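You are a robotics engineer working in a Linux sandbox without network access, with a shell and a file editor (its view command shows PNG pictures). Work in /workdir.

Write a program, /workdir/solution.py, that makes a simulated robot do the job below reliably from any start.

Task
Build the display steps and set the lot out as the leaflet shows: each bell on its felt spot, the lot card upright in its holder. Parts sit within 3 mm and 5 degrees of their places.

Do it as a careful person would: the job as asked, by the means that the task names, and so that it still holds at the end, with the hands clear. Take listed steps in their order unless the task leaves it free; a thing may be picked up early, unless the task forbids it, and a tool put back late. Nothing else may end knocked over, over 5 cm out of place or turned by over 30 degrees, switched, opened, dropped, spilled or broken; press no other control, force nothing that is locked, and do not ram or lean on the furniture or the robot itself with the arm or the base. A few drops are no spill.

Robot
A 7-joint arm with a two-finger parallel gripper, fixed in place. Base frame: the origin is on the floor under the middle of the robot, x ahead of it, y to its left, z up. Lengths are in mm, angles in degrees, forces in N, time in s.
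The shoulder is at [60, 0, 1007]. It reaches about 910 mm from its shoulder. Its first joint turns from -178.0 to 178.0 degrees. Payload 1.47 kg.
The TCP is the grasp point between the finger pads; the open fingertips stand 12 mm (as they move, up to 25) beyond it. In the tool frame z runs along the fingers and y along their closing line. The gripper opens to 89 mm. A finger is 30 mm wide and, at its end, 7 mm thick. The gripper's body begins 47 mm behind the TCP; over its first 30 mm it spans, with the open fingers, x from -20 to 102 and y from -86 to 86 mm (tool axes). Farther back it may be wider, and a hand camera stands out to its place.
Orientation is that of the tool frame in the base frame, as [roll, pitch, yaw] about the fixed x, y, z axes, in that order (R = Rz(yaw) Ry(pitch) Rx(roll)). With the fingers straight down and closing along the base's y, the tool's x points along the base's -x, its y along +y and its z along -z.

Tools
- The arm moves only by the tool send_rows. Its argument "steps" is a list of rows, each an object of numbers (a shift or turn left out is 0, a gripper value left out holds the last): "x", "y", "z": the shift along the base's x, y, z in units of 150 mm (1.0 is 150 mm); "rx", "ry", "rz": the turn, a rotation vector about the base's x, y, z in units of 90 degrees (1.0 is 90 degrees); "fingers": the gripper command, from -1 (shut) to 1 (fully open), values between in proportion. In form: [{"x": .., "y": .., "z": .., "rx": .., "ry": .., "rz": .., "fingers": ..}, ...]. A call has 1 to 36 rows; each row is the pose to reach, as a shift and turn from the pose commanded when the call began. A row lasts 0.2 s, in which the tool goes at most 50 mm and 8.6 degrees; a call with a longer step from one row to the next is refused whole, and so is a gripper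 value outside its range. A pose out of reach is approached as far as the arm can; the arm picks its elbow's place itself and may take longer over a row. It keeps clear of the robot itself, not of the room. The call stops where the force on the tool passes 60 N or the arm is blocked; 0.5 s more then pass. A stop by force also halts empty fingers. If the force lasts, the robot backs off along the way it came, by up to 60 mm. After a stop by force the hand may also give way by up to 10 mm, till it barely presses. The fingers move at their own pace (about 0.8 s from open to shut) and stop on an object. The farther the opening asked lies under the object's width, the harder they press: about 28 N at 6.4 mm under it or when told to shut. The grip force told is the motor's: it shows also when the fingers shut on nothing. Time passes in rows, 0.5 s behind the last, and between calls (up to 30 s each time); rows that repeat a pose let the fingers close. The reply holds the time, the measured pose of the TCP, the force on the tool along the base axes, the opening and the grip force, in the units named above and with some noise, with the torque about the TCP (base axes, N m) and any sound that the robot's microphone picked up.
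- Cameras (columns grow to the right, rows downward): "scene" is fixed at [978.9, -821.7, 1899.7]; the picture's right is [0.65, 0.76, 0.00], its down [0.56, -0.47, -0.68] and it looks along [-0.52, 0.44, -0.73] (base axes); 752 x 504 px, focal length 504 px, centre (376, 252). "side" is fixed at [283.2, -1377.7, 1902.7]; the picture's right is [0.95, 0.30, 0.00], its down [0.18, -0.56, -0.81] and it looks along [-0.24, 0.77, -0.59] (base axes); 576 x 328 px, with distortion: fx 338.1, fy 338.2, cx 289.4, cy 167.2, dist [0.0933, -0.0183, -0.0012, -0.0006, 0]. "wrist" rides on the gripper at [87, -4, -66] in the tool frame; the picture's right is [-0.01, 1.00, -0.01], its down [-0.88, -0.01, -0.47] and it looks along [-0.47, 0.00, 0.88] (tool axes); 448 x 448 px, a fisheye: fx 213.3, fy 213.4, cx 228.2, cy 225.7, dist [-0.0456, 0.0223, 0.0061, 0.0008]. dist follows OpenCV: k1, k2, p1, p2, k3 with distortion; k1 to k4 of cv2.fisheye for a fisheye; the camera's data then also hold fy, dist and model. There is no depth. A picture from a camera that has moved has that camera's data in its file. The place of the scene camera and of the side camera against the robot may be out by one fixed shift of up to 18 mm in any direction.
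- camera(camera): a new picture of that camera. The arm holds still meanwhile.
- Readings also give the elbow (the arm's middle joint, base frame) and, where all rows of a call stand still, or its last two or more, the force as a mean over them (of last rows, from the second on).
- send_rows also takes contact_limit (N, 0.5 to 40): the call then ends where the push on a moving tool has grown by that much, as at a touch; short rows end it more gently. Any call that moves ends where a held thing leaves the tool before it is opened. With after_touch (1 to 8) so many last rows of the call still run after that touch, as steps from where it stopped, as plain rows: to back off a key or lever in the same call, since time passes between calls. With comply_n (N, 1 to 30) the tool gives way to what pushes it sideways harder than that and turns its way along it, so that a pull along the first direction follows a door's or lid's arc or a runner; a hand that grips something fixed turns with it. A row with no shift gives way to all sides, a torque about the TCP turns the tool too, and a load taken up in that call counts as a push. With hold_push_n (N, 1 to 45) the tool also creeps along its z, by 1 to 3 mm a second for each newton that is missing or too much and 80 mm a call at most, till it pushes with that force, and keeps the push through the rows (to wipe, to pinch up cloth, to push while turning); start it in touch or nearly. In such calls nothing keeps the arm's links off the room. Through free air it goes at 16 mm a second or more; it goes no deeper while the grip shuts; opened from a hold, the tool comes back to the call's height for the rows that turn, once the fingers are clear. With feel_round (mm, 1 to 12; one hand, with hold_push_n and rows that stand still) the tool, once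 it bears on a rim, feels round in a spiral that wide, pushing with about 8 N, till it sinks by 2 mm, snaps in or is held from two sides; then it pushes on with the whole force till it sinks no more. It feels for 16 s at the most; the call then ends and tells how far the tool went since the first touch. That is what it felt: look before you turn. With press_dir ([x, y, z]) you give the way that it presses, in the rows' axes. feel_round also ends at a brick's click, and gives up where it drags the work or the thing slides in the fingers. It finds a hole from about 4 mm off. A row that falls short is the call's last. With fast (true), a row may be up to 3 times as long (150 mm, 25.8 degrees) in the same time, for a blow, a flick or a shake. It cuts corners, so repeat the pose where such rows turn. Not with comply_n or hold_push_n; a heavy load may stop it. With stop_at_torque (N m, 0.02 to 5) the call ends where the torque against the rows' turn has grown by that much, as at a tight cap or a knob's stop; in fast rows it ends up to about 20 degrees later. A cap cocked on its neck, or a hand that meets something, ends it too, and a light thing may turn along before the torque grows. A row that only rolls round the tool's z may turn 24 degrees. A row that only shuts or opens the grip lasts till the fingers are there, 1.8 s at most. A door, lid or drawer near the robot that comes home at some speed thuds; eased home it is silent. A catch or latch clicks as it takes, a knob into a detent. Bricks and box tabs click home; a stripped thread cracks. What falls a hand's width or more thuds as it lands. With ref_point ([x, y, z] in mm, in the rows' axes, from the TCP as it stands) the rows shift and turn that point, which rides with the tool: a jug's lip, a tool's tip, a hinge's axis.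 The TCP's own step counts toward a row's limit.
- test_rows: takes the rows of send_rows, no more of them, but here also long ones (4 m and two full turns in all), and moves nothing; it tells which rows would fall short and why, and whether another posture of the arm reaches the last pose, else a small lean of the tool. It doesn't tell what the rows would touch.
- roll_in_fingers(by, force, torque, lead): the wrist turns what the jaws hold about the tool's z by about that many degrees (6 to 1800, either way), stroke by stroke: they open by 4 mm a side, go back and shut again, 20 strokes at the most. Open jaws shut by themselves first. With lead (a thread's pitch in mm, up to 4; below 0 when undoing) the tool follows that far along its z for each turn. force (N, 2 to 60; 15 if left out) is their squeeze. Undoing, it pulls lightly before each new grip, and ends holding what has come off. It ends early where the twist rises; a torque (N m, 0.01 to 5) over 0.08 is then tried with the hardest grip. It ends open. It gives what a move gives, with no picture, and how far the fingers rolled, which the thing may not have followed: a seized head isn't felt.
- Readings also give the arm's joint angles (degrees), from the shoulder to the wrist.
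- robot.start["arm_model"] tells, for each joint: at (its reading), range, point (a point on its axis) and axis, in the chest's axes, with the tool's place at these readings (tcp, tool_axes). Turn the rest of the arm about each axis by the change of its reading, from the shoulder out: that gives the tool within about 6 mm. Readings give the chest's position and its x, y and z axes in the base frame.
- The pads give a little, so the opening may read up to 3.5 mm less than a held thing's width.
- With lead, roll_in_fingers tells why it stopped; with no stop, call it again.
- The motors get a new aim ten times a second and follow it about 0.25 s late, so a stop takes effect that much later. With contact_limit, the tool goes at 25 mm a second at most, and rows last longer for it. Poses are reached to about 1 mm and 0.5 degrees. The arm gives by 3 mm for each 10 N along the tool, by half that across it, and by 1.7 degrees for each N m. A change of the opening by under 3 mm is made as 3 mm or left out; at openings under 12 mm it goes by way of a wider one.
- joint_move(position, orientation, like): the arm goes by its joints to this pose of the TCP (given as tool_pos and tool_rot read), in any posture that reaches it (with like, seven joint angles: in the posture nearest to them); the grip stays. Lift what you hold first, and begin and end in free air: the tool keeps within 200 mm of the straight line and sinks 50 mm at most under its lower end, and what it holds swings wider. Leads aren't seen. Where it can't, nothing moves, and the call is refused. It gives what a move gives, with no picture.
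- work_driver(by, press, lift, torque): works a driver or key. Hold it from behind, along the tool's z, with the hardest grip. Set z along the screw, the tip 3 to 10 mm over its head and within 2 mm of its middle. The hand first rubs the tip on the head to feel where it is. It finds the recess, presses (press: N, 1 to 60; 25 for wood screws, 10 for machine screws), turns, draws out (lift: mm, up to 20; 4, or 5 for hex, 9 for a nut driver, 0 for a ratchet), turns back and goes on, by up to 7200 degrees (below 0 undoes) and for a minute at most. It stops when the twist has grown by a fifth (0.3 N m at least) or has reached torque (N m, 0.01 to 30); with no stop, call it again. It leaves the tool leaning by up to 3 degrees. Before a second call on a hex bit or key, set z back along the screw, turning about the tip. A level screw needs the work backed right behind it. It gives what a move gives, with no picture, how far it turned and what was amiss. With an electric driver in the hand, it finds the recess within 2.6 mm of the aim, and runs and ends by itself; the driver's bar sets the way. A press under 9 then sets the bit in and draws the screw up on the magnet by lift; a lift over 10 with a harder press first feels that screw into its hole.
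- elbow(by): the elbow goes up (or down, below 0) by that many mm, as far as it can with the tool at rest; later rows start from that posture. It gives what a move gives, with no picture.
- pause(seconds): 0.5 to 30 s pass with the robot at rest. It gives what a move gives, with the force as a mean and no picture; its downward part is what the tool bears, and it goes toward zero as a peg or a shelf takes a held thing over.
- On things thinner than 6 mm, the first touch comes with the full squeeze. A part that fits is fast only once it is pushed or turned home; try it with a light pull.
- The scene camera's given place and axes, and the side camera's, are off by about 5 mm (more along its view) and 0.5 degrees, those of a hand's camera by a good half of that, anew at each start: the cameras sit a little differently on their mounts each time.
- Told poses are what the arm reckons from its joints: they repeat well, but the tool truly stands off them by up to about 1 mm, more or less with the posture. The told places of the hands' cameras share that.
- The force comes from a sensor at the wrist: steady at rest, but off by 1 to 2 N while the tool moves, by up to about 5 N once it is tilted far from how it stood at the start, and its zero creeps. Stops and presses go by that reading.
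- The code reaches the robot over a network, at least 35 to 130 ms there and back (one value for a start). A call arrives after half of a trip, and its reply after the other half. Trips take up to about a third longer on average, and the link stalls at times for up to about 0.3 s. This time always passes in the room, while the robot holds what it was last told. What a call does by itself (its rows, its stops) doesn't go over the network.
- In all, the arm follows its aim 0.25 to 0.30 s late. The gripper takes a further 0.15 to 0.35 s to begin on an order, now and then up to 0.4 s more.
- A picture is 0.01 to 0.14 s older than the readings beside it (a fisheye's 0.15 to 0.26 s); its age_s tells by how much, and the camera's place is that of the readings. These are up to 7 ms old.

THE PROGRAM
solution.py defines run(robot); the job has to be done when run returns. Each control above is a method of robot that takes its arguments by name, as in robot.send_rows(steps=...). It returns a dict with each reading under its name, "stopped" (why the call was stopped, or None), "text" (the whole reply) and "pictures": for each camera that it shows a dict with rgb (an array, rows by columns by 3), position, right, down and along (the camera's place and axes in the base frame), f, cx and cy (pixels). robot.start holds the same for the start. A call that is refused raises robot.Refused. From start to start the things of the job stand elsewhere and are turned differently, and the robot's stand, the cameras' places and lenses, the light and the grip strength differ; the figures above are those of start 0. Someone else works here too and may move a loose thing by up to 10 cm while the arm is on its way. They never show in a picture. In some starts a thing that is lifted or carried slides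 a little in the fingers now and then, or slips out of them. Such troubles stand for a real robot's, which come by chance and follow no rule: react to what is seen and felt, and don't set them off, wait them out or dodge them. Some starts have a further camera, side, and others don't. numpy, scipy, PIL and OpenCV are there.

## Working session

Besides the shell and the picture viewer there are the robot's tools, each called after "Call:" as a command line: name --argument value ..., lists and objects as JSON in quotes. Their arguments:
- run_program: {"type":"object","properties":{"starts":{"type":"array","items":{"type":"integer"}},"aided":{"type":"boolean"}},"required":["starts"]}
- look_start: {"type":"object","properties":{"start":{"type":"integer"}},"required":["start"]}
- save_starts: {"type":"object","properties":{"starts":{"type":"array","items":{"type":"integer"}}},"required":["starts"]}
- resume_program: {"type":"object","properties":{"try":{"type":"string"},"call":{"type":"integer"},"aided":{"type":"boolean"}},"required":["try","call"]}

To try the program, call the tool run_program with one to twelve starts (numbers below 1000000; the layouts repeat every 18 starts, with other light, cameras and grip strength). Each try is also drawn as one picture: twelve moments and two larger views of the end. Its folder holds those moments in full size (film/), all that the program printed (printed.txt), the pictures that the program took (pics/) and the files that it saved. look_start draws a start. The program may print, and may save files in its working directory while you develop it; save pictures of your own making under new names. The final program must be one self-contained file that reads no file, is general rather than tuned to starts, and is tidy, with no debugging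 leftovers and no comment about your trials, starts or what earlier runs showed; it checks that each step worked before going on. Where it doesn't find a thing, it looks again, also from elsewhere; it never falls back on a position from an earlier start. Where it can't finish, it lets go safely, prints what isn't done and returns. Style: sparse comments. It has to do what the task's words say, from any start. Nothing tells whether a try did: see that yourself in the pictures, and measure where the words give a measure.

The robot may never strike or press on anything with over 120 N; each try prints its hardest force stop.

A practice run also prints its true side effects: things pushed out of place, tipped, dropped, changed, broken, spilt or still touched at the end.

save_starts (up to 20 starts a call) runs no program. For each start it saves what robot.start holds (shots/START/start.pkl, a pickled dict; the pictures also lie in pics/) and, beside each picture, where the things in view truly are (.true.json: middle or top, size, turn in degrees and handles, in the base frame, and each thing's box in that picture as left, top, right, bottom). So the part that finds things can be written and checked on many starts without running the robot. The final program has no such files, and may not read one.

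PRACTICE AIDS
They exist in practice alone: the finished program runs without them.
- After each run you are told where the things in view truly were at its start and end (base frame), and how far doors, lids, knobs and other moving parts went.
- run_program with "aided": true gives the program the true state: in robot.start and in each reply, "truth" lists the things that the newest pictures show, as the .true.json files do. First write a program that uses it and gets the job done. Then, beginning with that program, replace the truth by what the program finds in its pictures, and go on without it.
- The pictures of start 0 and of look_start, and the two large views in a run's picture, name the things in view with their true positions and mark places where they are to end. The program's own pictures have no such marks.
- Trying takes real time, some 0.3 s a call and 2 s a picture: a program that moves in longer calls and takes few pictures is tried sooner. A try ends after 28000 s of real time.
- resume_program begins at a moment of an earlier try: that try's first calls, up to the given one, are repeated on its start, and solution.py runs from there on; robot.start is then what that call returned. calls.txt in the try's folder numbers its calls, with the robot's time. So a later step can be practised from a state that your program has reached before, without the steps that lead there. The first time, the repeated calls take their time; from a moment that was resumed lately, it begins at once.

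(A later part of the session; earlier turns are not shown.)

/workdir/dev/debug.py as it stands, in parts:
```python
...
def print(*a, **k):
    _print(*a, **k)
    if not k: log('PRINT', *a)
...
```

```bash
cd /workdir && cat src/40_vision.py src/50_search.py
```

```text
# ---------------------------------------------------------------- pictures

CONTRAST = 0.04  # at which an edge counts half


def sample(image, pixels):
    flat = pixels.reshape(-1, 2).astype(np.float32)
    padded = np.pad(flat, ((0, -len(flat) % 512 + 512), (0, 0))).reshape(-1, 512, 2)
    values = cv2.remap(image, padded, None, cv2.INTER_LINEAR)
    return values.reshape(len(padded) * 512, -1)[:len(flat)].reshape(pixels.shape[:-1] + image.shape[2:])


class View:
    """A picture of the hand camera. mount holds the correction of its told place."""

    def __init__(self, picture, tool, width, mount):
        self.rgb = picture["rgb"].astype(np.float32)
        self.smooth = cv2.GaussianBlur(self.rgb, (0, 0), 0.7)
        axes = np.c_[picture["right"], picture["down"], picture["along"]]
        self.told = Pose(picture["position"], turn(turn_of(axes)))
        self.focal = np.array([picture["f"], picture["fy"]])
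        self.centre = np.array([picture["cx"], picture["cy"]])
        self.lens = np.r_[picture["dist"][::-1], 1]
        self.tool, self.width, self.mount = tool, width, mount

    @property
    def pose(self):
        return self.told @ self.mount

    def project(self, points):
        local = self.pose.inv(points)
        radius = np.hypot(local[..., 0], local[..., 1]) + 1e-9
        angle = np.arctan2(radius, local[..., 2])
        return local[..., :2] * (angle * np.polyval(self.lens, angle ** 2) / radius)[..., None] * self.focal + self.centre

    def shows(self, points):
        """Which points lie in the picture and are not behind the gripper."""
        flat = points.reshape(-1, 3)
        size = np.array(self.rgb.shape[1::-1])
        pixels = self.project(flat)
        inside = np.linalg.norm(pixels - self.centre, axis=1) < 0.5 * size[0] - 4
        inside &= np.all(np.abs(pixels - size / 2) < size / 2 - 6, axis=1)
        eye, local = self.tool.inv(self.pose.p), self.tool.inv(flat[inside])
        half, tip = self.width / 2, fingertip(self.width)
        hand = [((-60, -90, -120), (28, 90, -45.5))]
        for inner, outer, begin, end in ((-1, 12, 36, -1.5), (3, 18, 90, 12), (3, 44, 90, 36)):
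            for y0, y1 in ((half + inner, half + outer), (-half - outer, -half - inner)):
                hand.append(((-17, y0, tip - begin), (17, y1, tip - end)))
        inside[inside] = ~blocked(eye, local, np.array(hand, float))
        return inside.reshape(points.shape[:-1])


def visible_edges(view, thing, others):
    eye, edges = view.pose.p, []
    for part in [thing] + thing.riders:
        local_eye = part.pose.inv(eye)
        points, tangents = part.shape.seen_from(local_eye, view.focal[0])
        keep = ~part.shape.hides(local_eye, points)
        points, tangents = part.pose(points[keep]), tangents[keep] @ part.pose.R.T
        keep = view.shows(points) & ~covered(eye, points, [t for t in others if t is not part])
        edges.append(np.array([points[keep], tangents[keep]]))
    return np.concatenate(edges, 1)


def covered(eye, points, things):
    hidden = np.zeros(len(points), bool)
    for thing in things:
        back = thing.pose.inv
        hidden |= blocked(back(eye), back(points), thing.shape.boxes + [[-1, -1, 0], [1, 1, -1]])
    return hidden


def measure_edges(view, points, tangents, reach, contrast=CONTRAST):
    """For each edge point: the offset in px to the picture's edge, its strength, and px per mm of a shift."""
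    pixels = view.project(points)
    jacobian = np.stack([view.project(points + axis * 0.1) - pixels for axis in (X, Y, Z)], -1) / 0.1
    along = unit((jacobian * tangents[:, None]).sum(-1))
    normal = along[:, ::-1] * [1, -1]
    offsets = np.arange(-reach - 1, reach + 1.01, 0.5)
    line = pixels[:, None] + normal[:, None] * offsets[:, None]
    profile = sum(sample(view.smooth, line + along[:, None] * k) for k in (-1.3, 0, 1.3)) / 3
    change = (profile[:, 2:] - profile[:, :-2]) / (profile.mean(1, keepdims=True) + 25)
    grey = change.mean(-1)
    slope = np.sqrt(grey ** 2 + 2 * ((change - grey[..., None]) ** 2).sum(-1))
    before, here, after = slope[:, :-2], slope[:, 1:-1], slope[:, 2:]
    offsets = offsets[2:-2]
    merit = (here >= before) * (here > after) * here / (here + 0.1) * np.exp(-(offsets / reach) ** 2)
    pick = np.arange(len(points)), merit.argmax(1)
    fine = 0.25 * (before[pick] - after[pick]) / np.minimum(before[pick] - 2 * here[pick] + after[pick], -1e-9)
    strength = (merit[pick] > 0) * here[pick] ** 2 / (here[pick] ** 2 + contrast ** 2)
    return offsets[pick[1]] + np.clip(fine, -0.5, 0.5), strength, (jacobian * normal[:, :, None]).sum(1)


FLAT = (30, 30, 0, 0, 0, 20)  # freedom of a fit: mm along and degrees about the base's x, y, z
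LEVEL = (30, 30, 10, 0, 0, 20)
UPRIGHT = (30, 30, 0, 0, 0, 0)
LOOSE = (30, 30, 20, 15, 15, 15)


def robust_step(jacobian, offsets, strength, tolerance, spread, gone):
    """Least squares that shrugs off stray edges; spread holds the parameters near where they began."""
    hold = np.diag(1 / (np.asarray(spread, float) ** 2 + 1e-10))
    step = np.zeros(jacobian.shape[1])
    for width in (2, 1.4, 1, 1):
        weight = strength / (1 + ((offsets - jacobian @ step) / (tolerance * width)) ** 2) ** 2
        weighted = jacobian.T * weight
        step = np.linalg.solve(weighted @ jacobian + hold, weighted @ offsets - hold @ gone)
    return step


def fit(thing, views, freedom, others=(), reaches=(6, 4, 3, 2, 2), frame=None):
    """Moves a thing onto its edges in the views, as freely as allowed along and about the frame's axes."""
    frame, gone = frame or Pose(thing.pose.p), np.zeros(6)
    for reach in reaches:
        rows = []
        for view in views:
            points, tangents = visible_edges(view, thing, others)
            offsets, strength, gain = measure_edges(view, points, tangents, reach)
            rows.append(np.c_[gain @ frame.R, np.radians(np.cross(points - frame.p, gain)) @ frame.R, offsets, strength])
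        rows = np.vstack(rows)
        step = robust_step(rows[:, :6], rows[:, 6], rows[:, 7], reach / 2.5, freedom, gone)
        gone += step
        thing.move_to(frame @ Pose(step[:3], turn(step[3:])) @ frame.inv @ thing.pose)
    return support(thing, views, others)


def support(thing, views, others=(), contrast=CONTRAST):
    """The share of a thing's visible edges that the views confirm."""
    found, expected = 0, 0
    for view in views:
        offsets, strength, _ = measure_edges(view, *visible_edges(view, thing, others), 3, contrast)
        found += (strength * np.exp(-(offsets / 1.2) ** 2)).sum()
        expected += len(offsets)
    return found / max(expected, 20)


def calibrate(board, scale, views, reaches, loose=1.0):
    """Fits the board's pose, the kit's scale and the camera's place on the hand together."""
    mount = views[0].mount
    spread = np.r_[30, 30, 30, 0, 0, 20, 0.1, loose * np.array([3, 3, 5, 0.4, 0.4, 0.4])]
    gone = np.r_[np.zeros(7), mount.p, turn_of(mount.R)]
    for reach in reaches:
        rows = []
        for view in views:
            points, tangents = visible_edges(view, board, ())
            offsets, strength, gain = measure_edges(view, points, tangents, reach)
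            arm, eye = points - board.pose.p, view.pose
            rows.append(np.c_[gain, np.radians(np.cross(arm, gain)), (arm * gain).sum(1), -gain @ eye.R,
                              -np.radians(np.cross(points - eye.p, gain)) @ eye.R, offsets, strength])
        rows = np.vstack(rows)
        step = robust_step(rows[:, :13], rows[:, 13], rows[:, 14], reach / 2.5, spread, gone)
        gone += step
        scale *= 1 + step[6]
        board.pose, board.shape = Pose(board.pose.p + step[:3], turn(step[3:6]) @ board.pose.R), board_shape(scale)
        mount.p, mount.R = mount(step[7:10]), mount.R @ turn(step[10:])
    board.support = support(board, views)
    return scale


# ---------------------------------------------------------------- finding things

def edge_field(image):
    """The direction of edges as a doubled angle; its length tells how clear they are."""
    log = np.log(image + 25)
    grey = log.mean(2, keepdims=True)
    channels = np.concatenate([grey, 1.8 * (log - grey)], 2)
    gy, gx = np.gradient(channels, axis=(0, 1))
    tensor = np.stack([(gx * gx - gy * gy).sum(2), (2 * gx * gy).sum(2), (gx * gx + gy * gy).sum(2)], 2)
    return tensor[..., :2] / (0.5 * tensor[..., 2:] + 0.5 * cv2.dilate(tensor[..., 2], None)[..., None] + 0.03 ** 2)


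def shade_field(image):
    """How much brighter or darker than its surroundings each place is."""
    grey = np.log(image.mean(2) + 15)
    return np.tanh(2 * (grey - cv2.GaussianBlur(grey, (0, 0), 14)))[..., None]


class Map:
    """Views laid on level planes around a place; what truly lies at a plane's height agrees in all of them."""

    def __init__(self, views, centre, half, cell):
        self.views, self.cell = views, cell
        self.corner = np.r_[np.asarray(centre)[:2] - half, 0]
        self.size = int(2 * half / cell / 4) * 4

    def images(self, height):
        steps = (np.arange(self.size // 4) * 4 + 1.5) * self.cell
        points = self.corner + Z * height + X * steps[:, None] + Y * steps[:, None, None]
        for view in self.views:
            seen = cv2.erode(view.shows(points).astype(np.float32), None)
            pixels, seen = (cv2.resize(a, (self.size, self.size)) for a in (view.project(points), seen))
            yield sample(view.smooth, pixels), seen[..., None]

    def field(self, height, kind):
        total, count = 0, 0
        for image, seen in self.images(height):
            total, count = total + kind(image) * seen, count + seen
        return (total / np.maximum(count, min(1.5, len(self.views)))).astype(np.float32)

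    def agreement(self, height):
        fields = [edge_field(image) * seen for image, seen in self.images(height)]
        return sum((a * b).mean() for a, b in itertools.combinations(fields, 2))

    def match(self, base, points, weights, kind, yaws):
        """The best score and yaw at each place, for marks whose weights(yaw) are compared with a field."""
        levels = np.round(points[:, 2] / 3)
        fields = {k: self.field(base + points[levels == k, 2].mean(), kind) for k in set(levels)}
        top, top_yaw = np.full((2, self.size, self.size), -9.0)
        for yaw in yaws:
            cells = np.round(points @ turn(Z * yaw).T / self.cell).astype(int)[:, 1::-1]
            middle, marks, score = np.abs(cells).max(0), weights(yaw) / len(points), 0
            for level, field in fields.items():
                kernel = np.zeros((*(2 * middle + 1), field.shape[2]), np.float32)
                np.add.at(kernel, tuple((cells + middle)[levels == level].T), marks[levels == level])
                for image, part in zip(cv2.split(field), cv2.split(kernel)):
                    score = score + cv2.filter2D(image, -1, part, borderType=cv2.BORDER_CONSTANT)
            top_yaw[score > top] = yaw
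            top = np.maximum(top, score)
        return top, top_yaw

    def peaks(self, score, yaws, base, count, apart):
        rows, columns = np.nonzero(score == ndimage.maximum_filter(score, int(2 * apart / self.cell) + 1))
        order = np.argsort(-score[rows, columns])[:count]
        return [Pose(self.corner + (c * self.cell, r * self.cell, base), turn(Z * yaws[r, c]))
                for r, c in zip(rows[order], columns[order])]

    def candidates(self, shape, base, yaws, count, apart=20, rest=None):
        """Likely poses of a shape: upright by its level edges, in another rest by its outline from above."""
        if rest is None:
            rest, (points, tangents) = Pose(), shape.level_edges()
        else:
            eye = rest.inv(Z * 300)
            points, tangents = shape.seen_from(eye, 200)
            keep = ~shape.hides(eye, points) & (np.abs(tangents @ rest.R[2]) < 0.9)
            points, tangents = rest(points[keep]), tangents[keep] @ rest.R.T

        def weights(yaw):
            doubled = 2 * (np.arctan2(tangents[:, 1], tangents[:, 0]) + np.radians(yaw + 90))
            return np.c_[np.cos(doubled), np.sin(doubled)]

        scores = self.match(base, points, weights, edge_field, yaws)
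        return [pose @ rest for pose in self.peaks(*scores, base, count, apart)]


def find(name, shape, area, base, yaws, count, others):
    """Fitted candidates for a part that stands upright."""
    for pose in area.candidates(shape, base, yaws, count):
        thing = Thing(name, shape, pose)
        thing.support = fit(thing, area.views, (30, 30, 1, 0, 0, 20), others, (4, 3, 2, 2))
        yield thing


def find_tumbled(name, shape, area, levels, others):
    """Fitted candidates for a part that may lie or lean anyhow."""
    for tumble, base in itertools.product(TUMBLES[name], levels.max() + np.array([-12, 2])):
        points = shape.points @ turn(tumble).T
        rest = Pose(-np.r_[points.mean(0)[:2], points[:, 2].min()], turn(tumble))
        for pose in area.candidates(shape, base, range(0, 360, 4), 3, 12, rest):
            thing = Thing(name, shape, pose)
            thing.support = fit(thing, area.views, LOOSE, others, (10, 8, 6, 5, 4, 3, 2, 2), Pose(thing.points.mean(0)))
            thing.askew = thing.pose.tilt > 2.5 or np.abs(levels - thing.pose.p[2]).min() > 2.5
            if not thing.askew:
                thing.pose = Pose(thing.pose.p, turn(Z * thing.pose.yaw))
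            if thing.support > 0.62:
                yield thing


def settle(thing, levels, views, others):
    """Puts a thing on the level that it fits best; the first is preferred."""
    before, tried = support(thing, views, others), []
    for thing.pose in [thing.pose + Z * (level - thing.foot) for level in levels]:
        tried.append((fit(thing, views, FLAT, others, (4, 3, 2, 2)) - 0.06 * bool(tried), thing.pose))
    score, thing.pose = best(tried)
    thing.support += score - before


def work_height(views, centre):
    """The height at which the views agree best."""
    eye = np.mean([view.pose.p[2] for view in views])
    coarse = max(eye - np.geomspace(250, 800, 45), key=lambda z: Map(views, centre, eye - z, (eye - z) / 75).agreement(z))
    return max(coarse + np.arange(-15, 16, 3), key=Map(views, centre, 400, 3).agreement)


def find_board(views):
    """The board and the kit's scale, before anything about the place is known."""
    centre = np.mean([view.pose.p for view in views], 0)
    height, found = work_height(views, centre), []
    for guess in (0.93, 0.99):
        for pose in Map(views, centre, 600, 3.5).candidates(board_shape(guess), height + 4, np.arange(0, 360, 3), 2, 60):
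            for quarter in (0, 90, 180, 270):
                board = Thing("board", board_shape(guess), pose @ Pose(R=turn(Z * quarter)))
                found.append((board, calibrate(board, guess, views, (6, 5, 4, 3, 2), loose=0)))
    return max(found, key=lambda pair: pair[0].support)


def find_leaflet(views, centre, table):
    """Finds the sheet by the two dark pictures on the white of its lowest row."""
    slope = Pose(R=turn(X * 60))
    grid = np.array([(x, y, 0) for x in range(-288, 95, 6) for y in (-26, -13, 0, 13, 26)], float)
    dark = (np.abs(grid[:, 0]) < 34) | ((np.abs(grid[:, 0] + 202) < 22) & (grid[:, 1] < 5))
    light = (np.abs(grid[:, 0]) > 41) & (np.abs(grid[:, 0] + 202) > 42)
    weights = (light * np.where(np.abs(grid[:, 0]) < 70, 2, 0.6) - 2 * dark)[:, None]
    area, base = Map(views, centre, 700, 4), table - slope(Y * SHEET[2])[2]
    scores = area.match(base, slope(grid), lambda yaw: weights, shade_field, azimuth(centre) - np.arange(0, 180, 2))
    found = []
    for pose in area.peaks(*scores, base, 4, 40):
        leaflet = Thing("leaflet", leaflet_shape(), pose @ slope)
        fit(leaflet, views, FLAT, (), (8, 6, 4))
        leaflet.support = fit(leaflet, views, LEVEL, (), (4, 3, 2))
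        found.append(leaflet)
    return max(found, key=lambda thing: thing.support)
```

```bash
cd /workdir && cat src/55_colours.py src/70_eyes.py; cat dev/debug.py; cat dev/sub.py; cat dev/rep.py
```

```text
# ---------------------------------------------------------------- telling the bells apart

TINTS = dict(  # log(red / green) and log(blue / green) against white paper
    brass=(0.16, -0.56), nickel=(-0.02, 0.02), copper=(0.45, -0.32),
    blue=(-0.23, 0.39), red=(0.71, -0.22), green=(-0.34, -0.5))
METALS, ENAMELS = ("brass", "nickel", "copper"), ("blue", "red", "green")
ROWS = (("knob", METALS), ("enamel", ENAMELS), ("tall", METALS))
HANDLES = dict(enamel=TINTS["brass"], tall=(0.26, -0.23))


def tint(colours, white):
    red, green, blue = np.log(np.median(colours, 0) / white + 0.08)
    return np.array([red - green, blue - green])


def tint_error(seen, wanted, vivid=(0.7, 1.4)):
    wanted = np.array(wanted)
    return np.linalg.norm(seen - wanted * np.clip(seen @ wanted / (wanted @ wanted), *vivid))


def read_plan(view, leaflet):
    """The bells' names by row (front first) and column, the paper's colour and the worst misfit."""
    def colours(points):
        return sample(view.rgb, view.project(leaflet.pose(points)))

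    white = np.median(colours([(x, y, 0) for x in (-44, -42, 42, 44) for y in range(-30, 31, 5)]), 0)
    ring = np.array([heading(a) * r for a in range(0, 360, 20) for r in (2.8, 3.6)])
    plan, misfit = [], 0
    for y, (kind, finishes) in zip(DOWELS, ROWS):
        seen = [tint(colours(ring + (X * k * FELT[0] + Y * (y + CHEEK_Y)) * PLAN), white) for k in (-1, 0, 1)]
        cost = np.array([[tint_error(spot, TINTS[finish], (0.4, 0.9)) for finish in finishes] for spot in seen])
        spots, picks = linear_sum_assignment(cost)
        plan.append([f"{finishes[k]} {kind}" for k in picks])
        misfit = max(misfit, cost[spots, picks].max())
    return plan, white, misfit


def bell_colours(bell, heights, views, others):
    """Per view, the colours on the near side of a bell at some heights."""
    colours = []
    for view in views:
        side = azimuth(bell.pose.inv(view.pose.p))
        points = bell.pose([heading(side + a) * np.interp(z, bell.shape.heights, bell.shape.radii) + Z * z
                            for z in heights for a in range(-70, 71, 10)])
        keep = view.shows(points) & ~covered(view.pose.p, points, [t for t in others if t is not bell])
        if keep.mean() > 0.5:
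            colours.append(sample(view.smooth, view.project(points[keep])))
    return colours


def bell_likeness(bell, views, others, white):
    """How well a fitted bell answers to each name of its kind: by outline and colours; nickel is faint but gleams."""
    shape, scores = bell.shape, {}
    body, dome, handle = (bell_colours(bell, heights, views, others) for heights in (
        (10, 14, 18, 21), shape.shoulder + np.arange(-4, 5), shape.heights[-1] - np.array([3, 6, 9])))
    if min(len(body), len(dome), len(handle)) < min(2, len(views)):
        return scores
    gleam = np.log(np.median([c.mean(1).max() for c in dome]) / np.median(np.vstack(body)))
    nickel = support(bell, views, others, 0.015) + min(gleam, 0.4) - 0.36
    for finish in dict(ROWS)[shape.kind]:
        errors = [tint_error(tint(np.vstack(seen), white), wanted) / (0.2 + 0.9 * np.linalg.norm(wanted))
                  for seen, wanted in ((body, TINTS[finish]), (handle, HANDLES.get(shape.kind, TINTS[finish])))]
        doubt = errors[0] ** 2 + 0.4 * errors[1] ** 2 + 0.06 * bell.fallen
        scores[f"{finish} {shape.kind}"] = (nickel if finish == "nickel" else bell.support) - doubt
    return scores


def bell_candidates(shape, area, base, others, fallen):
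    spots = np.array([heading(a) * r + Z * shape.shoulder for r in (3, 7, 15, 19) for a in range(0, 360, 20)])
    bright = np.where(np.hypot(spots[:, :1], spots[:, 1:2]) < 10, 1, -1)
    poses = area.candidates(shape, base, [0], 16)
    poses += area.peaks(*area.match(base, spots, lambda yaw: bright, shade_field, [0]), base, 8, 20)
    if fallen:
        poses += area.candidates(shape, base, range(0, 360, 10), 24, 10, shape.lying)
    for pose in poses:
        bell = Thing(shape.kind, shape, pose)
        bell.support = fit(bell, area.views, FLAT if bell.fallen else UPRIGHT, others)
        if bell.fallen:
            bell.support = fit(bell, area.views, (30, 30, 1, 1, 1, 20), others, (3, 2, 2))
            bell.pose = Pose(bell.pose.p, turn(Z * azimuth(bell.pose.R[:, 2])) @ turn(Y * bell.pose.tilt))
        yield bell


def name_bells(names, candidates, views, others, white):
    """The best candidate for each name; its support allows for the colours."""
    places = []
    for bell in candidates:
        place = next((p for p in places if np.linalg.norm(p[0] - bell.pose(Z * 15)) < 25), None)
        if place is None:
            place = (bell.pose(Z * 15), {})
            places.append(place)
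        for name, score in bell_likeness(bell, views, others, white).items():
            if name not in place[1] or score > place[1][name].support:
                place[1][name] = Thing(name, bell.shape, bell.pose, score)
    scores = np.array([[found[name].support if name in found else -9 for _, found in places] for name in names])
    rows, columns = linear_sum_assignment(np.maximum(scores, 0), maximize=True)
    return [places[c][1][names[r]] for r, c in zip(rows, columns) if scores[r, c] > 0]


# ---------------------------------------------------------------- the table

class Scene:
    """What the hand camera has found out about the table."""

    def __init__(self, robot, arm):
        self.robot, self.arm, self.kin = robot, arm, arm.kin
        self.mount = Pose()
        self.camera = arm.pose.inv(robot.start["pictures"]["wrist"]["position"])
        self.board = self.scale = self.plan = self.white = None
        self.things, self.last_seen, self.trays = [], {}, {}

    def loose(self, name=None):
        return [t for t in self.things if t.kind in HOLDS and t not in self.board.riders and name in (None, t.name)]

    def lacks(self, name):
        return sum(t.name == name for t in self.things) < COUNTS.get(name, 1)

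    def forget(self, thing):
        self.things.remove(thing)
        self.last_seen[thing.name] = thing.pose.p

    def over_board(self, thing):
        return np.abs(self.board.pose.inv(thing.pose.p)[:2]).max() < BOARD["half_y"] * self.scale

    def levels(self, kind):
        """The heights that a part may stand on, the usual one first and the board's last."""
        usual = (-1.8, -9.6) if kind == "tread" else (-9.6,)
        return self.board.pose.p[2] + np.array([*usual, -BOARD["thick"], 0]) * self.scale

    # -------- moving and looking

    def travel(self, goal, *then, load=None):
        """Goes to a pose, or to a place above it, over the top of all that is near the way."""
        arm, kin = self.arm, self.kin
        ends = [(kin.bearing(p), np.linalg.norm((p - kin.shoulder)[:2])) for p in (arm.aim.p, goal.p)]
        way = np.array([kin.shoulder + heading(bearing) * radius for bearing, radius in np.linspace(*ends, 12)])
        hang = -min((arm.pose.inv(load.points) @ end.R[2]).min() for end in (arm.aim, goal)) if load else 0
        margin, width = (90, 330) if min(arm.aim.tilt, goal.tilt) < 120 else (35, 150)
        height = -np.inf
        for points in (t.points for t in self.things if t is not load and t.kind != "leaflet"):
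            if np.linalg.norm((points[:, None] - way)[..., :2], axis=2).min() < width:
                height = max(height, points[:, 2].max() + margin + max(hang, 30))
        if arm.aim.p[2] < height - 5:
            arm.move(kin.within_reach(arm.aim + Z * (height - arm.aim.p[2])))
        arm.swing(kin.within_reach(goal + Z * max(0, height - goal.p[2])), goal, *then)

    def look(self):
        self.arm.rest()
        picture = self.robot.camera(camera="wrist")["pictures"]["wrist"]
        return View(picture, self.arm.pose, self.arm.width, self.mount)

    def look_from(self, eye, side, lean):
        R = downward(side, lean)
        goal = self.kin.within_reach(Pose(eye - R @ self.camera, R))
        while self.things and clearance(goal, OPEN, self.things) < 30:
            goal = self.kin.within_reach(goal + Z * 15)
        self.travel(goal)
        self.arm.move(goal)
        return self.look()

    def overview(self, bearings=(0, 30, 60)):
        return [self.look_from(self.kin.shoulder + heading(b) * 500 + Z * 190, b, 25) for b in bearings]

    def look_around(self, centre, height, radius=70, phase=0):
        bearing = self.kin.bearing(centre)
        middle = np.r_[centre[:2], self.board.pose.p[2] + height] - heading(bearing) * 25
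        return [self.look_from(middle + heading(bearing + phase + a) * radius, bearing, 22) for a in (-110, 0, 110)]

    # -------- the first look

    def survey(self):
        self.arm.grip(OPEN)
        for bearings in ((0, 30, 60), (50, 25, -10), (0, -30, -60), (60, 90, 120)):
            views = self.overview(bearings)
            if self.measure_board(views):
                break
        else:
            raise Trouble("the board was not found")
        self.read_leaflet(views)
        area = Map(views, self.board.pose.p, 600, 2.5)
        for kind in ("cheek", "tread", "tall"):
            self.spot(kind, area)
        for tray, kinds in (("bells", BELLS), ("treads", ["tread"])):
            places = [t.pose.p for t in self.things if t.kind in kinds]
            if places:
                self.trays[tray] = np.median(places, 0)
        if "bells" in self.trays:
            views = self.look_around(self.trays["bells"], 260)
            self.things = [t for t in self.things if t.kind not in BELLS]
            self.spot("tall", Map(views, self.trays["bells"], 240, 1.5))

    def measure_board(self, views):
        """Finds the board, and calibrates the camera and the kit's scale on it."""
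        self.mount.p, self.mount.R = np.zeros(3), np.eye(3)
        self.board, self.scale = find_board(views)
        if self.board.support < 0.5:
            return False
        centre = self.board.pose.p
        bearing = self.kin.bearing(centre)
        close = [self.look_from(centre + heading(bearing + side) * out + Z * height, bearing + side, lean)
                 for side, lean, out, height in ((-120, 0, 80, 200), (-80, 35, -30, 200), (0, -15, 110, 170),
                                                 (0, 20, 0, 200), (80, 35, -30, 200), (120, 0, 80, 200))]
        self.scale = calibrate(self.board, self.scale, views + close, (8, 6, 4, 3, 2, 2, 2))
        return min(support(self.board, [view]) for view in close) > 0.55

    def read_leaflet(self, views):
        centre = self.board.pose.p
        for back, height in ((170, 230), (140, 200), (200, 260)):
            leaflet = find_leaflet(views, centre, centre[2] - BOARD["thick"] * self.scale)
            front = azimuth(leaflet.pose.R[:, 2])
            self.things = [self.board, leaflet]
            views = views + [self.look_from(leaflet.pose.p + heading(front) * back + Z * height, front + 180, 35)]
            fit(leaflet, views, LEVEL, (), (4, 3, 2))
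            plan = Thing("plan", leaflet_shape(plan_only=True), leaflet.pose)
            if fit(plan, views[-1:], (2, 2, 2, 0, 0, 0), (), (3, 2, 2)) > 0.7:
                self.plan, self.white, misfit = read_plan(views[-1], plan)
                if misfit < 0.35:
                    return
        raise Trouble("the leaflet could not be read")

    # -------- keeping track

    def in_sight(self, thing, views):
        """Whether at least two of the views show most of a thing's upper part."""
        points, others = thing.points, [t for t in self.things if t is not thing]
        points = points[points[:, 2] >= points[:, 2].mean()]
        return sum((v.shows(points) & ~covered(v.pose.p, points, others)).mean() > 0.55 for v in views) >= 2

    def has_room(self, thing):
        middle = thing.points.mean(0)
        return np.linalg.norm((middle - self.kin.shoulder)[:2]) < 880 and all(
            np.linalg.norm(t.points.mean(0) - middle) > 20 and np.linalg.norm(t.points - middle, axis=1).min() > 10
            for t in self.things)

    def spot(self, kind, area):
        """Adds the parts of a kind (for a bell, all bells) that are missing and show in an area."""
        levels = self.levels(kind)
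        if kind in BELLS:
            names = [name for row in self.plan for name in row if self.lacks(name)]
            floors = [(area, levels[0])] + [(Map(area.views, t.pose.p, 130, 1.5), t.points[:, 2].max())
                                            for t in self.board.riders if t.kind == "tread"]
            found = [bell for kind, floor in itertools.product(sorted({name.split()[1] for name in names}), floors)
                     for bell in bell_candidates(Bell(kind, self.scale), *floor, self.things, bool(self.last_seen))]
            found = name_bells(names, filter(self.has_room, found), area.views, self.things, self.white)
        else:
            yaws = np.arange(0, 360 / len(turns_of(kind)), dict(brace=1.5, tread=2).get(kind, 3))
            shape = shape_of(kind, self.scale)
            found = list(find(kind, shape, area, levels[0], yaws, 25 if kind == "card" else 8, self.things))
            if kind in TUMBLES and kind in self.last_seen:
                found += find_tumbled(kind, shape, Map(area.views, self.last_seen[kind], 260, 2.5), levels, self.things)
        for thing in sorted(found, key=lambda t: -t.support):
            if self.lacks(thing.name) and self.has_room(thing) and self.in_sight(thing, area.views):
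                if not (thing.fallen or thing.askew) and thing.foot < levels.max():
                    settle(thing, levels[-1:] if self.over_board(thing) else levels[:-1], area.views, self.things)
                if thing.support > (0.4 if kind in BELLS else 0.56):
                    self.things.append(thing)

    def search(self, name):
        """Looks for a part where it or its tray was last seen, then all over the table."""
        kind = name.split()[-1]
        tray = self.trays.get("bells" if kind in (*BELLS, "cheek") else "treads", self.board.pose.p)
        centre = self.last_seen.get(name, tray)
        self.arm.grip(OPEN)
        for centre, height, phase in ((centre, 260, 0), (None, 0, 0), (tray, 290, 60), (centre, 220, 180)):
            gone = []
            if centre is None:
                area = Map(self.overview(), self.board.pose.p, 600, 2.5)
            else:
                area = Map(self.look_around(centre, height, phase=phase), centre, 260, 1.5)
                gone = [t for t in self.loose() if self.in_sight(t, area.views)
                        and support(t, area.views, self.things) < (0.2 if t.kind in BELLS else 0.4)]
            for thing in gone:
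                self.forget(thing)
            for wanted in [name] + [t.name for t in gone]:
                if self.lacks(wanted):
                    self.spot(wanted.split()[-1], area)
            if not self.lacks(name):
                return
        if not self.loose(name):
            raise Missing(f"the {name} was not found")

    def confirm(self, thing, views):
        """Refits a thing near its known place. False if the newest view does not show it there."""
        before, tried = thing.pose, []
        freedom = LOOSE if thing.askew else (30, 30, 0.1, 0, 0, 20)
        for reaches in ((3, 2, 2), (8, 6, 4, 3, 2, 2)):
            thing.move_to(before)
            tried.append((fit(thing, views, freedom, self.things, reaches), thing.pose))
        thing.move_to(best(tried)[1])
        thing.support = support(thing, views[-1:], self.things)
        if not thing.seen:
            thing.move_to(before)
        return thing.seen

    def lean_of(self, card, seat, views):
        """Fits the card as it may lean in its slot."""
        pivot, tried = seat + Z * 5, []
        for lean in (-6, -3, 0, 3, 6):
            card.pose = pivot @ Pose(R=turn(X * lean)) @ pivot.inv @ seat
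            tried.append((fit(card, views, (1, 0.2, 0, 5, 0, 0.2), self.things, (3, 2, 2), pivot), card.pose))
        card.support, card.pose = best(tried)
        return card.pose.tilt

    def follow_board(self, view):
        """Refits the board with all that is on it; finds it anew if it has been moved."""
        if self.confirm(self.board, [view]):
            return
        before, tried = self.board.pose, []
        area = Map([view], before.p, 280, 2)
        for pose in area.candidates(self.board.shape, before.p[2], before.yaw + np.arange(-60, 61, 2), 8):
            self.board.move_to(pose)
            if self.confirm(self.board, [view]):
                tried.append((self.board.support, self.board.pose))
        self.board.move_to(best(tried)[1] if tried else before)
        if not tried:
            raise Trouble("the board is not where it was")




# ---- dev only
import pickle, sys, time, traceback
np.set_printoptions(precision=2, suppress=True, linewidth=200)
_LOG = []; _STATE = {}
def log(*a):
    t = _STATE['arm'].reply.get('time_s', 0) if 'arm' in _STATE else 0
    with open('log.txt', 'a') as f:
        print('%6.1f c%d' % (t, _STATE.get('calls', 0)), *[('%.2f' % x if isinstance(x, float) else x) for x in a], file=f)
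_look = Scene.look
def look(self):
    v = _look(self); n = _STATE['n'] = _STATE.get('n', -1) + 1; v.n = n; job = _STATE.get('job')
    pickle.dump(dict(pic=_STATE['pic'], tool=(v.tool.p, v.tool.R), width=v.width, mount=(self.mount.p, self.mount.R), scale=getattr(self, 'scale', 1),
        things=[(t.name, t.pose.p, t.pose.R, t in self.board.riders) for t in self.things], truth=_STATE.get('truth'), white=getattr(self, 'white', None), plan=self.plan, trays=self.trays,
        held=job and job.part and (self.things.index(job.part), job.held.p, job.held.R), call=_STATE.get('calls')), open('v%03d.pkl' % n, 'wb'))
    return v
Scene.look = look
_confirm = Scene.confirm
def confirm(self, thing, views, *a, **k):
    b = thing.pose; r = _confirm(self, thing, views, *a, **k)
    log('  confirm v%d' % views[-1].n, thing.name, r, thing.support, thing.pose.p - b.p, wrap(thing.pose.yaw - b.yaw)); return r
Scene.confirm = confirm
_spot = Scene.spot
def spot(self, kind, area, *a, **k):
    n = len(self.things); r = _spot(self, kind, area, *a, **k)
    log('spot v%d' % area.views[-1].n, kind, *['%s %.2f %s %d' % (t.name, t.support, t.pose.p.round(), t.pose.tilt) + '*' * bool(t.askew) for t in self.things[n:]]); return r
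Scene.spot = spot
_sight = Job.sight
def sight(self, *a, **k):
    p = self.part
    try: return _sight(self, *a, **k)
    finally:
        f = self.grasp.frame(self.arm.pose); c = f.inv @ self.arm.pose @ self.held @ self.taken.inv @ self.arm.pose.inv @ f
        log('  held v%d' % _STATE['n'], p.name, p.support, c.p.round(1), turn_of(c.R).round(1), 'w', self.arm.width, 'lag', self.arm.lag[:2], 'SLID' * bool(c.p[2] < -2.2 or abs(turn_of(c.R)[1]) > 1.8))
Job.sight = sight
_take = Job.take
def take(self, part, grasp):
    r = _take(self, part, grasp)
    log('pick', part.name, 'w', self.arm.width - grasp.width, 'lean %.0f side %.0f' % (180 - grasp.pose.tilt, azimuth(grasp.pose.R[:, 0])), (self.arm.pose.inv @ part.pose @ grasp.pose).p.round(1))
    return r
Job.take = take
_move = Arm.move
def move(self, *goals, **k):
    r = _move(self, *goals, **k); job = _STATE['job']
    if 'contact_limit' in k and (job.part or not r): log('touch', job.part and job.part.name, (self.pose.p - goals[-1].p).round(1), 'free' * r)
    return r
Arm.move = move
_back = Job.put_back
def back(self):
    log('TEXT put back', self.part.name, 'parking' * bool(self.parking)); _back(self)
Job.put_back = back
_sits = Job.sits_well
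def sits(self, step, views, close):
    r = _sits(self, step, views, close); e = (self.scene.board.pose @ step.seat).inv @ step.part.pose
    log('sits%d' % len(views), step.name, r, step.part.support, e.p.round(1), e.tilt); return r
Job.sits_well = sits
_print = print
def print(*a, **k):
    _print(*a, **k)
    if not k: log('PRINT', *a)
_init = Job.__init__
def init(self, robot):
    _init(self, robot); _STATE['job'] = self; _STATE['arm'] = self.arm
Job.__init__ = init
class _Spy:
    def __init__(self, robot): self._r = robot
    def __getattr__(self, n):
        f = getattr(self._r, n)
        if n in ('start', 'Refused'): return f
        def g(**k):
            _STATE['calls'] = _STATE.get('calls', 0) + 1
            r = f(**k)
            if n == 'camera': _STATE['pic'] = r['pictures'].get('wrist'); _STATE['truth'] = r.get('truth')
            with open('replies.txt', 'a') as o: print(_STATE['calls'], n, {a: b for a, b in k.items() if a not in ('steps', 'like', 'position', 'orientation')}, ' | '.join(l for l in r['text'].splitlines() if not l.startswith(('chest', 'elbow'))), file=o)
            if r['stopped'] and 'contact_limit' not in k: log('STOPPED', r['stopped'])
            for l in r['text'].splitlines():
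                if 'sound' in l or 'heard' in l or 'out of reach' in l: log('TEXT', l[:150])
            return r
        return g
_run = run
def run(robot):
    t0 = time.process_time(); _STATE.clear()
    try: _run(_Spy(robot))
    except Exception: log(traceback.format_exc()); print(traceback.format_exc()[-400:])
    log('cpu', time.process_time() - t0)
def sub(p,*pairs):
    p='/workdir/'+p; s=open(p).read()
    for a,b in pairs:
        assert a in s,(p,a)
        s=s.replace(a,b)
    open(p,'w').write(s)
def between(p,a,b,new):
    p='/workdir/'+p; s=open(p).read(); i=s.index(a); j=s.index(b,i) if b else len(s)
    open(p,'w').write(s[:i]+new+s[j:])
import sys,glob,re,collections,numpy as np
run=int(sys.argv[1])
for d in sorted(glob.glob(f'/workdir/runs/{run:03d}_start*'),key=lambda d:int(d.split('start')[1])):
    L=open(d+'/log.txt').read().splitlines(); hops=[]; notes=[]; worst=(0,''); low=(9,''); slid=[]
    for l in L:
        w=l.split()
        if len(w)<3: continue
        vec=[np.array(x.split(),float) for x in re.findall(r'\[([-\d. e]+)\]',l)]
        if w[2]=='pick': hops.append([l.split('pick ')[1].split(' w ')[0].split()[-1][:2],0])
        if w[2]=='touch' and w[3]!='None' and hops: hops[-1][1]+=1
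        if w[2]=='touch' and w[3]=='None' and vec[0][2]>9.5: notes.append(f'{w[1]} bump{vec[0][2]}')
        if 'SLID' in l and hops and len(hops[-1])==2: hops[-1].append('s')
        if w[2]=='sits3': worst=max(worst,(round(float(np.hypot(*vec[0][:2])),1),' '.join(w[3:5])))
        if w[2]=='confirm' and 'True' in w and 'nickel' not in l: low=min(low,(float(w[w.index('True')+1]),' '.join(w[3:w.index('True')])))
        if w[2] in('PRINT','TEXT','STOPPED','Traceback') and 'are built' not in l and 'left the tool' not in l: notes.append(' '.join(w[1:2]+w[3:])[:110].replace('Trying again: ',''))
        if w[2]=='sits1' and 'False' in w and hops: hops[-1].append('n')
        if w[2].startswith('sits') and 'False' in w and (w[2]=='sits3' or float(w[w.index('False')+1])<.5): notes.append(' '.join(w[1:]))
    print(d.split('start')[1],'OK' if any('are built' in l for l in L) else 'FAIL',' '.join(''.join(map(str,h)) for h in hops if h[1:]!=[1+(h[0] in('ch','br','tr'))]),'| worst',*worst,'| low',*low,*['\n     '+n for n in notes[:int(sys.argv[2]) if len(sys.argv)>2 else 8]])
```

```bash
cd /workdir && ls shots | head -30 && python3 -c "
import json,glob
f=sorted(glob.glob('shots/0/pics/*scene.true.json')+glob.glob('shots/0/*scene.true.json'))
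d=json.load(open(f[0]))
L=d if isinstance(d,list) else d.get('things',d)
for t in L: print({k:v for k,v in t.items() if k not in ('box',)})
" | cut -c1-220; grep -n "card" runs/025_start58/log.txt | head -20; ls runs | tail -12
```

```text
0
1
10
11
12
13
14
15
16
17
2
3
4
5
59
6
63
7
8
9
{'name': 'display board', 'centre': [505.0, 211.0, 752.0], 'size': [218.0, 210.0, 25.0], 'yaw': -148.0, 'tilt': 0, 'foot_top_z': [739.0, 765.0]}
{'name': 'stepped cheek', 'centre': [794.0, 41.0, 803.0], 'size': [12.0, 164.0, 116.0], 'yaw': -150.0, 'tilt': 0, 'foot_top_z': [745.0, 861.0]}
{'name': 'stepped cheek', 'centre': [835.0, 64.0, 803.0], 'size': [12.0, 164.0, 116.0], 'yaw': -150.0, 'tilt': 0, 'foot_top_z': [745.0, 861.0]}
{'name': 'slotted brace', 'centre': [315.0, 554.0, 769.0], 'size': [195.0, 6.0, 48.0], 'yaw': 130.0, 'tilt': 0, 'foot_top_z': [745.0, 793.0]}
{'name': 'display tread', 'centre': [160.0, 430.0, 757.0], 'size': [195.0, 51.0, 9.0], 'yaw': 130.0, 'tilt': 0, 'foot_top_z': [753.0, 762.0]}
{'name': 'display tread', 'centre': [210.0, 480.0, 757.0], 'size': [195.0, 51.0, 9.0], 'yaw': 129.0, 'tilt': 0, 'foot_top_z': [753.0, 762.0]}
{'name': 'display tread', 'centre': [270.0, 523.0, 757.0], 'size': [195.0, 51.0, 9.0], 'yaw': 130.0, 'tilt': 0, 'foot_top_z': [753.0, 762.0]}
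{'name': 'brass knob bell', 'centre': [654.0, -15.0, 767.0], 'size': [33.0, 31.0, 43.0], 'yaw': 107.0, 'tilt': 0, 'foot_top_z': [745.0, 788.0]}
{'name': 'nickel knob bell', 'centre': [623.0, 27.0, 767.0], 'size': [33.0, 31.0, 43.0], 'yaw': 78.0, 'tilt': 0, 'foot_top_z': [745.0, 788.0]}
{'name': 'copper knob bell', 'centre': [683.0, -66.0, 767.0], 'size': [33.0, 31.0, 43.0], 'yaw': -21.0, 'tilt': 0, 'foot_top_z': [745.0, 788.0]}
{'name': 'blue enamel bell', 'centre': [726.0, -37.0, 776.0], 'size': [35.0, 33.0, 61.0], 'yaw': 97.0, 'tilt': 0, 'foot_top_z': [745.0, 807.0]}
{'name': 'red enamel bell', 'centre': [755.0, 38.0, 776.0], 'size': [35.0, 33.0, 61.0], 'yaw': -73.0, 'tilt': 0, 'foot_top_z': [745.0, 807.0]}
{'name': 'green enamel bell', 'centre': [672.0, 33.0, 776.0], 'size': [35.0, 33.0, 61.0], 'yaw': -34.0, 'tilt': 0, 'foot_top_z': [745.0, 807.0]}
{'name': 'tall nickel bell', 'centre': [700.0, -128.0, 786.0], 'size': [39.0, 37.0, 82.0], 'yaw': 88.0, 'tilt': 0, 'foot_top_z': [745.0, 827.0]}
{'name': 'tall copper bell', 'centre': [783.0, -91.0, 786.0], 'size': [39.0, 37.0, 82.0], 'yaw': 37.0, 'tilt': 0, 'foot_top_z': [745.0, 827.0]}
{'name': 'tall brass bell', 'centre': [705.0, 86.0, 786.0], 'size': [39.0, 37.0, 82.0], 'yaw': 81.0, 'tilt': 0, 'foot_top_z': [745.0, 827.0]}
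250:1085.3 c732 spot v136 card card 0.82 [398. 315. 745.] 0
251:1093.8 c738   confirm v137 card True 0.78 [-0.54  0.56 -0.  ] -0.35
252:1096.5 c741   confirm v138 card True 0.69 [ 0.85 -1.31  0.  ] -2.12
253:1105.4 c749 pick card w 0.09 lean 25 side 0 [-0.4  1.6 -0.3]
255:1109.9 c752 PRINT Setting the card: the part slipped out of the fingers.
256:1128.9 c770 spot v142 card
257:1141.7 c780 spot v145 card card 0.58 [424. 459. 745.] 0
258:1149.2 c784   confirm v146 card True 0.48 [0.77 0.55 0.  ] 0.51
259:1151.8 c787   confirm v147 card False 0.37 [0. 0. 0.] 0.00
260:1151.8 c787 PRINT Setting the card: the card is not where it was.
261:1169.5 c802 spot v150 card
262:1183.0 c812 spot v153 card card 0.60 [425. 459. 745.] 0
263:1190.4 c816   confirm v154 card False 0.46 [0. 0. 0.] 0.00
264:1190.4 c816 PRINT Setting the card: the card is not where it was.
265:1208.9 c831 spot v157 card
266:1222.9 c841 spot v160 card card 0.59 [425. 459. 745.] 0
267:1230.8 c845   confirm v161 card False 0.47 [0. 0. 0.] 0.00
268:1230.8 c845 PRINT Setting the card: the card is not where it was.
269:1250.3 c860 spot v164 card
270:1263.1 c870 spot v167 card card 0.57 [713.  -1. 745.] 0
023_start58
023_start60
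025_start58
025_start59
025_start60
025_start63
025_start66
025_start67
025_start68
025_start69
025_start70
025_start71
```

```bash
cd /workdir && cat dev/mont.py | head -30; python3 dev/mont.py 25 58 137 138 139 140 141 142; grep -h "spot.* card card\|spot.* brace brace" runs/025_*/log.txt runs/021_*/log.txt | awk '{print $5,$7}' | sort | uniq -c | tr '\n' ';'
```

```text
"""mont.py RUN START i j k ...: wrist pictures by index (negative from the end)."""
import sys,glob,cv2,numpy as np
run,s=int(sys.argv[1]),int(sys.argv[2])
P=sorted(glob.glob(f'/workdir/runs/{run:03d}_start{s}/pics/*_wrist.png'),key=lambda p:int(p.split('/')[-1].split('_')[0]))
ims=[]
for i in map(int,sys.argv[3:]):
    im=cv2.resize(cv2.imread(P[i]),(500,500),interpolation=cv2.INTER_CUBIC); cv2.putText(im,f"{i}:"+P[i].split('/')[-1][:3],(5,25),0,0.8,(0,0,255),2); ims.append(im)
while len(ims)%3: ims.append(ims[0]*0)
cv2.imwrite('/workdir/out/a.png',np.vstack([np.hstack(ims[k:k+3]) for k in range(0,len(ims),3)]))
print(len(P))
321
      2 brace 0.72;      2 brace 0.75;      4 brace 0.78;      3 brace 0.79;      4 brace 0.80;      2 brace 0.81;      2 brace 0.82;      1 brace 0.84;      9 card 0.57;      6 card 0.58;      6 card 0.59;      1 card 0.60;      1 card 0.66;      1 card 0.67;      1 card 0.70;      1 card 0.73;      1 card 0.76;      1 card 0.78;      1 card 0.80;      3 card 0.81;      2 card 0.82;      1 card 0.83;      2 card 0.84;      3 card 0.85;      1 card 0.88;      2 card 0.89;
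```

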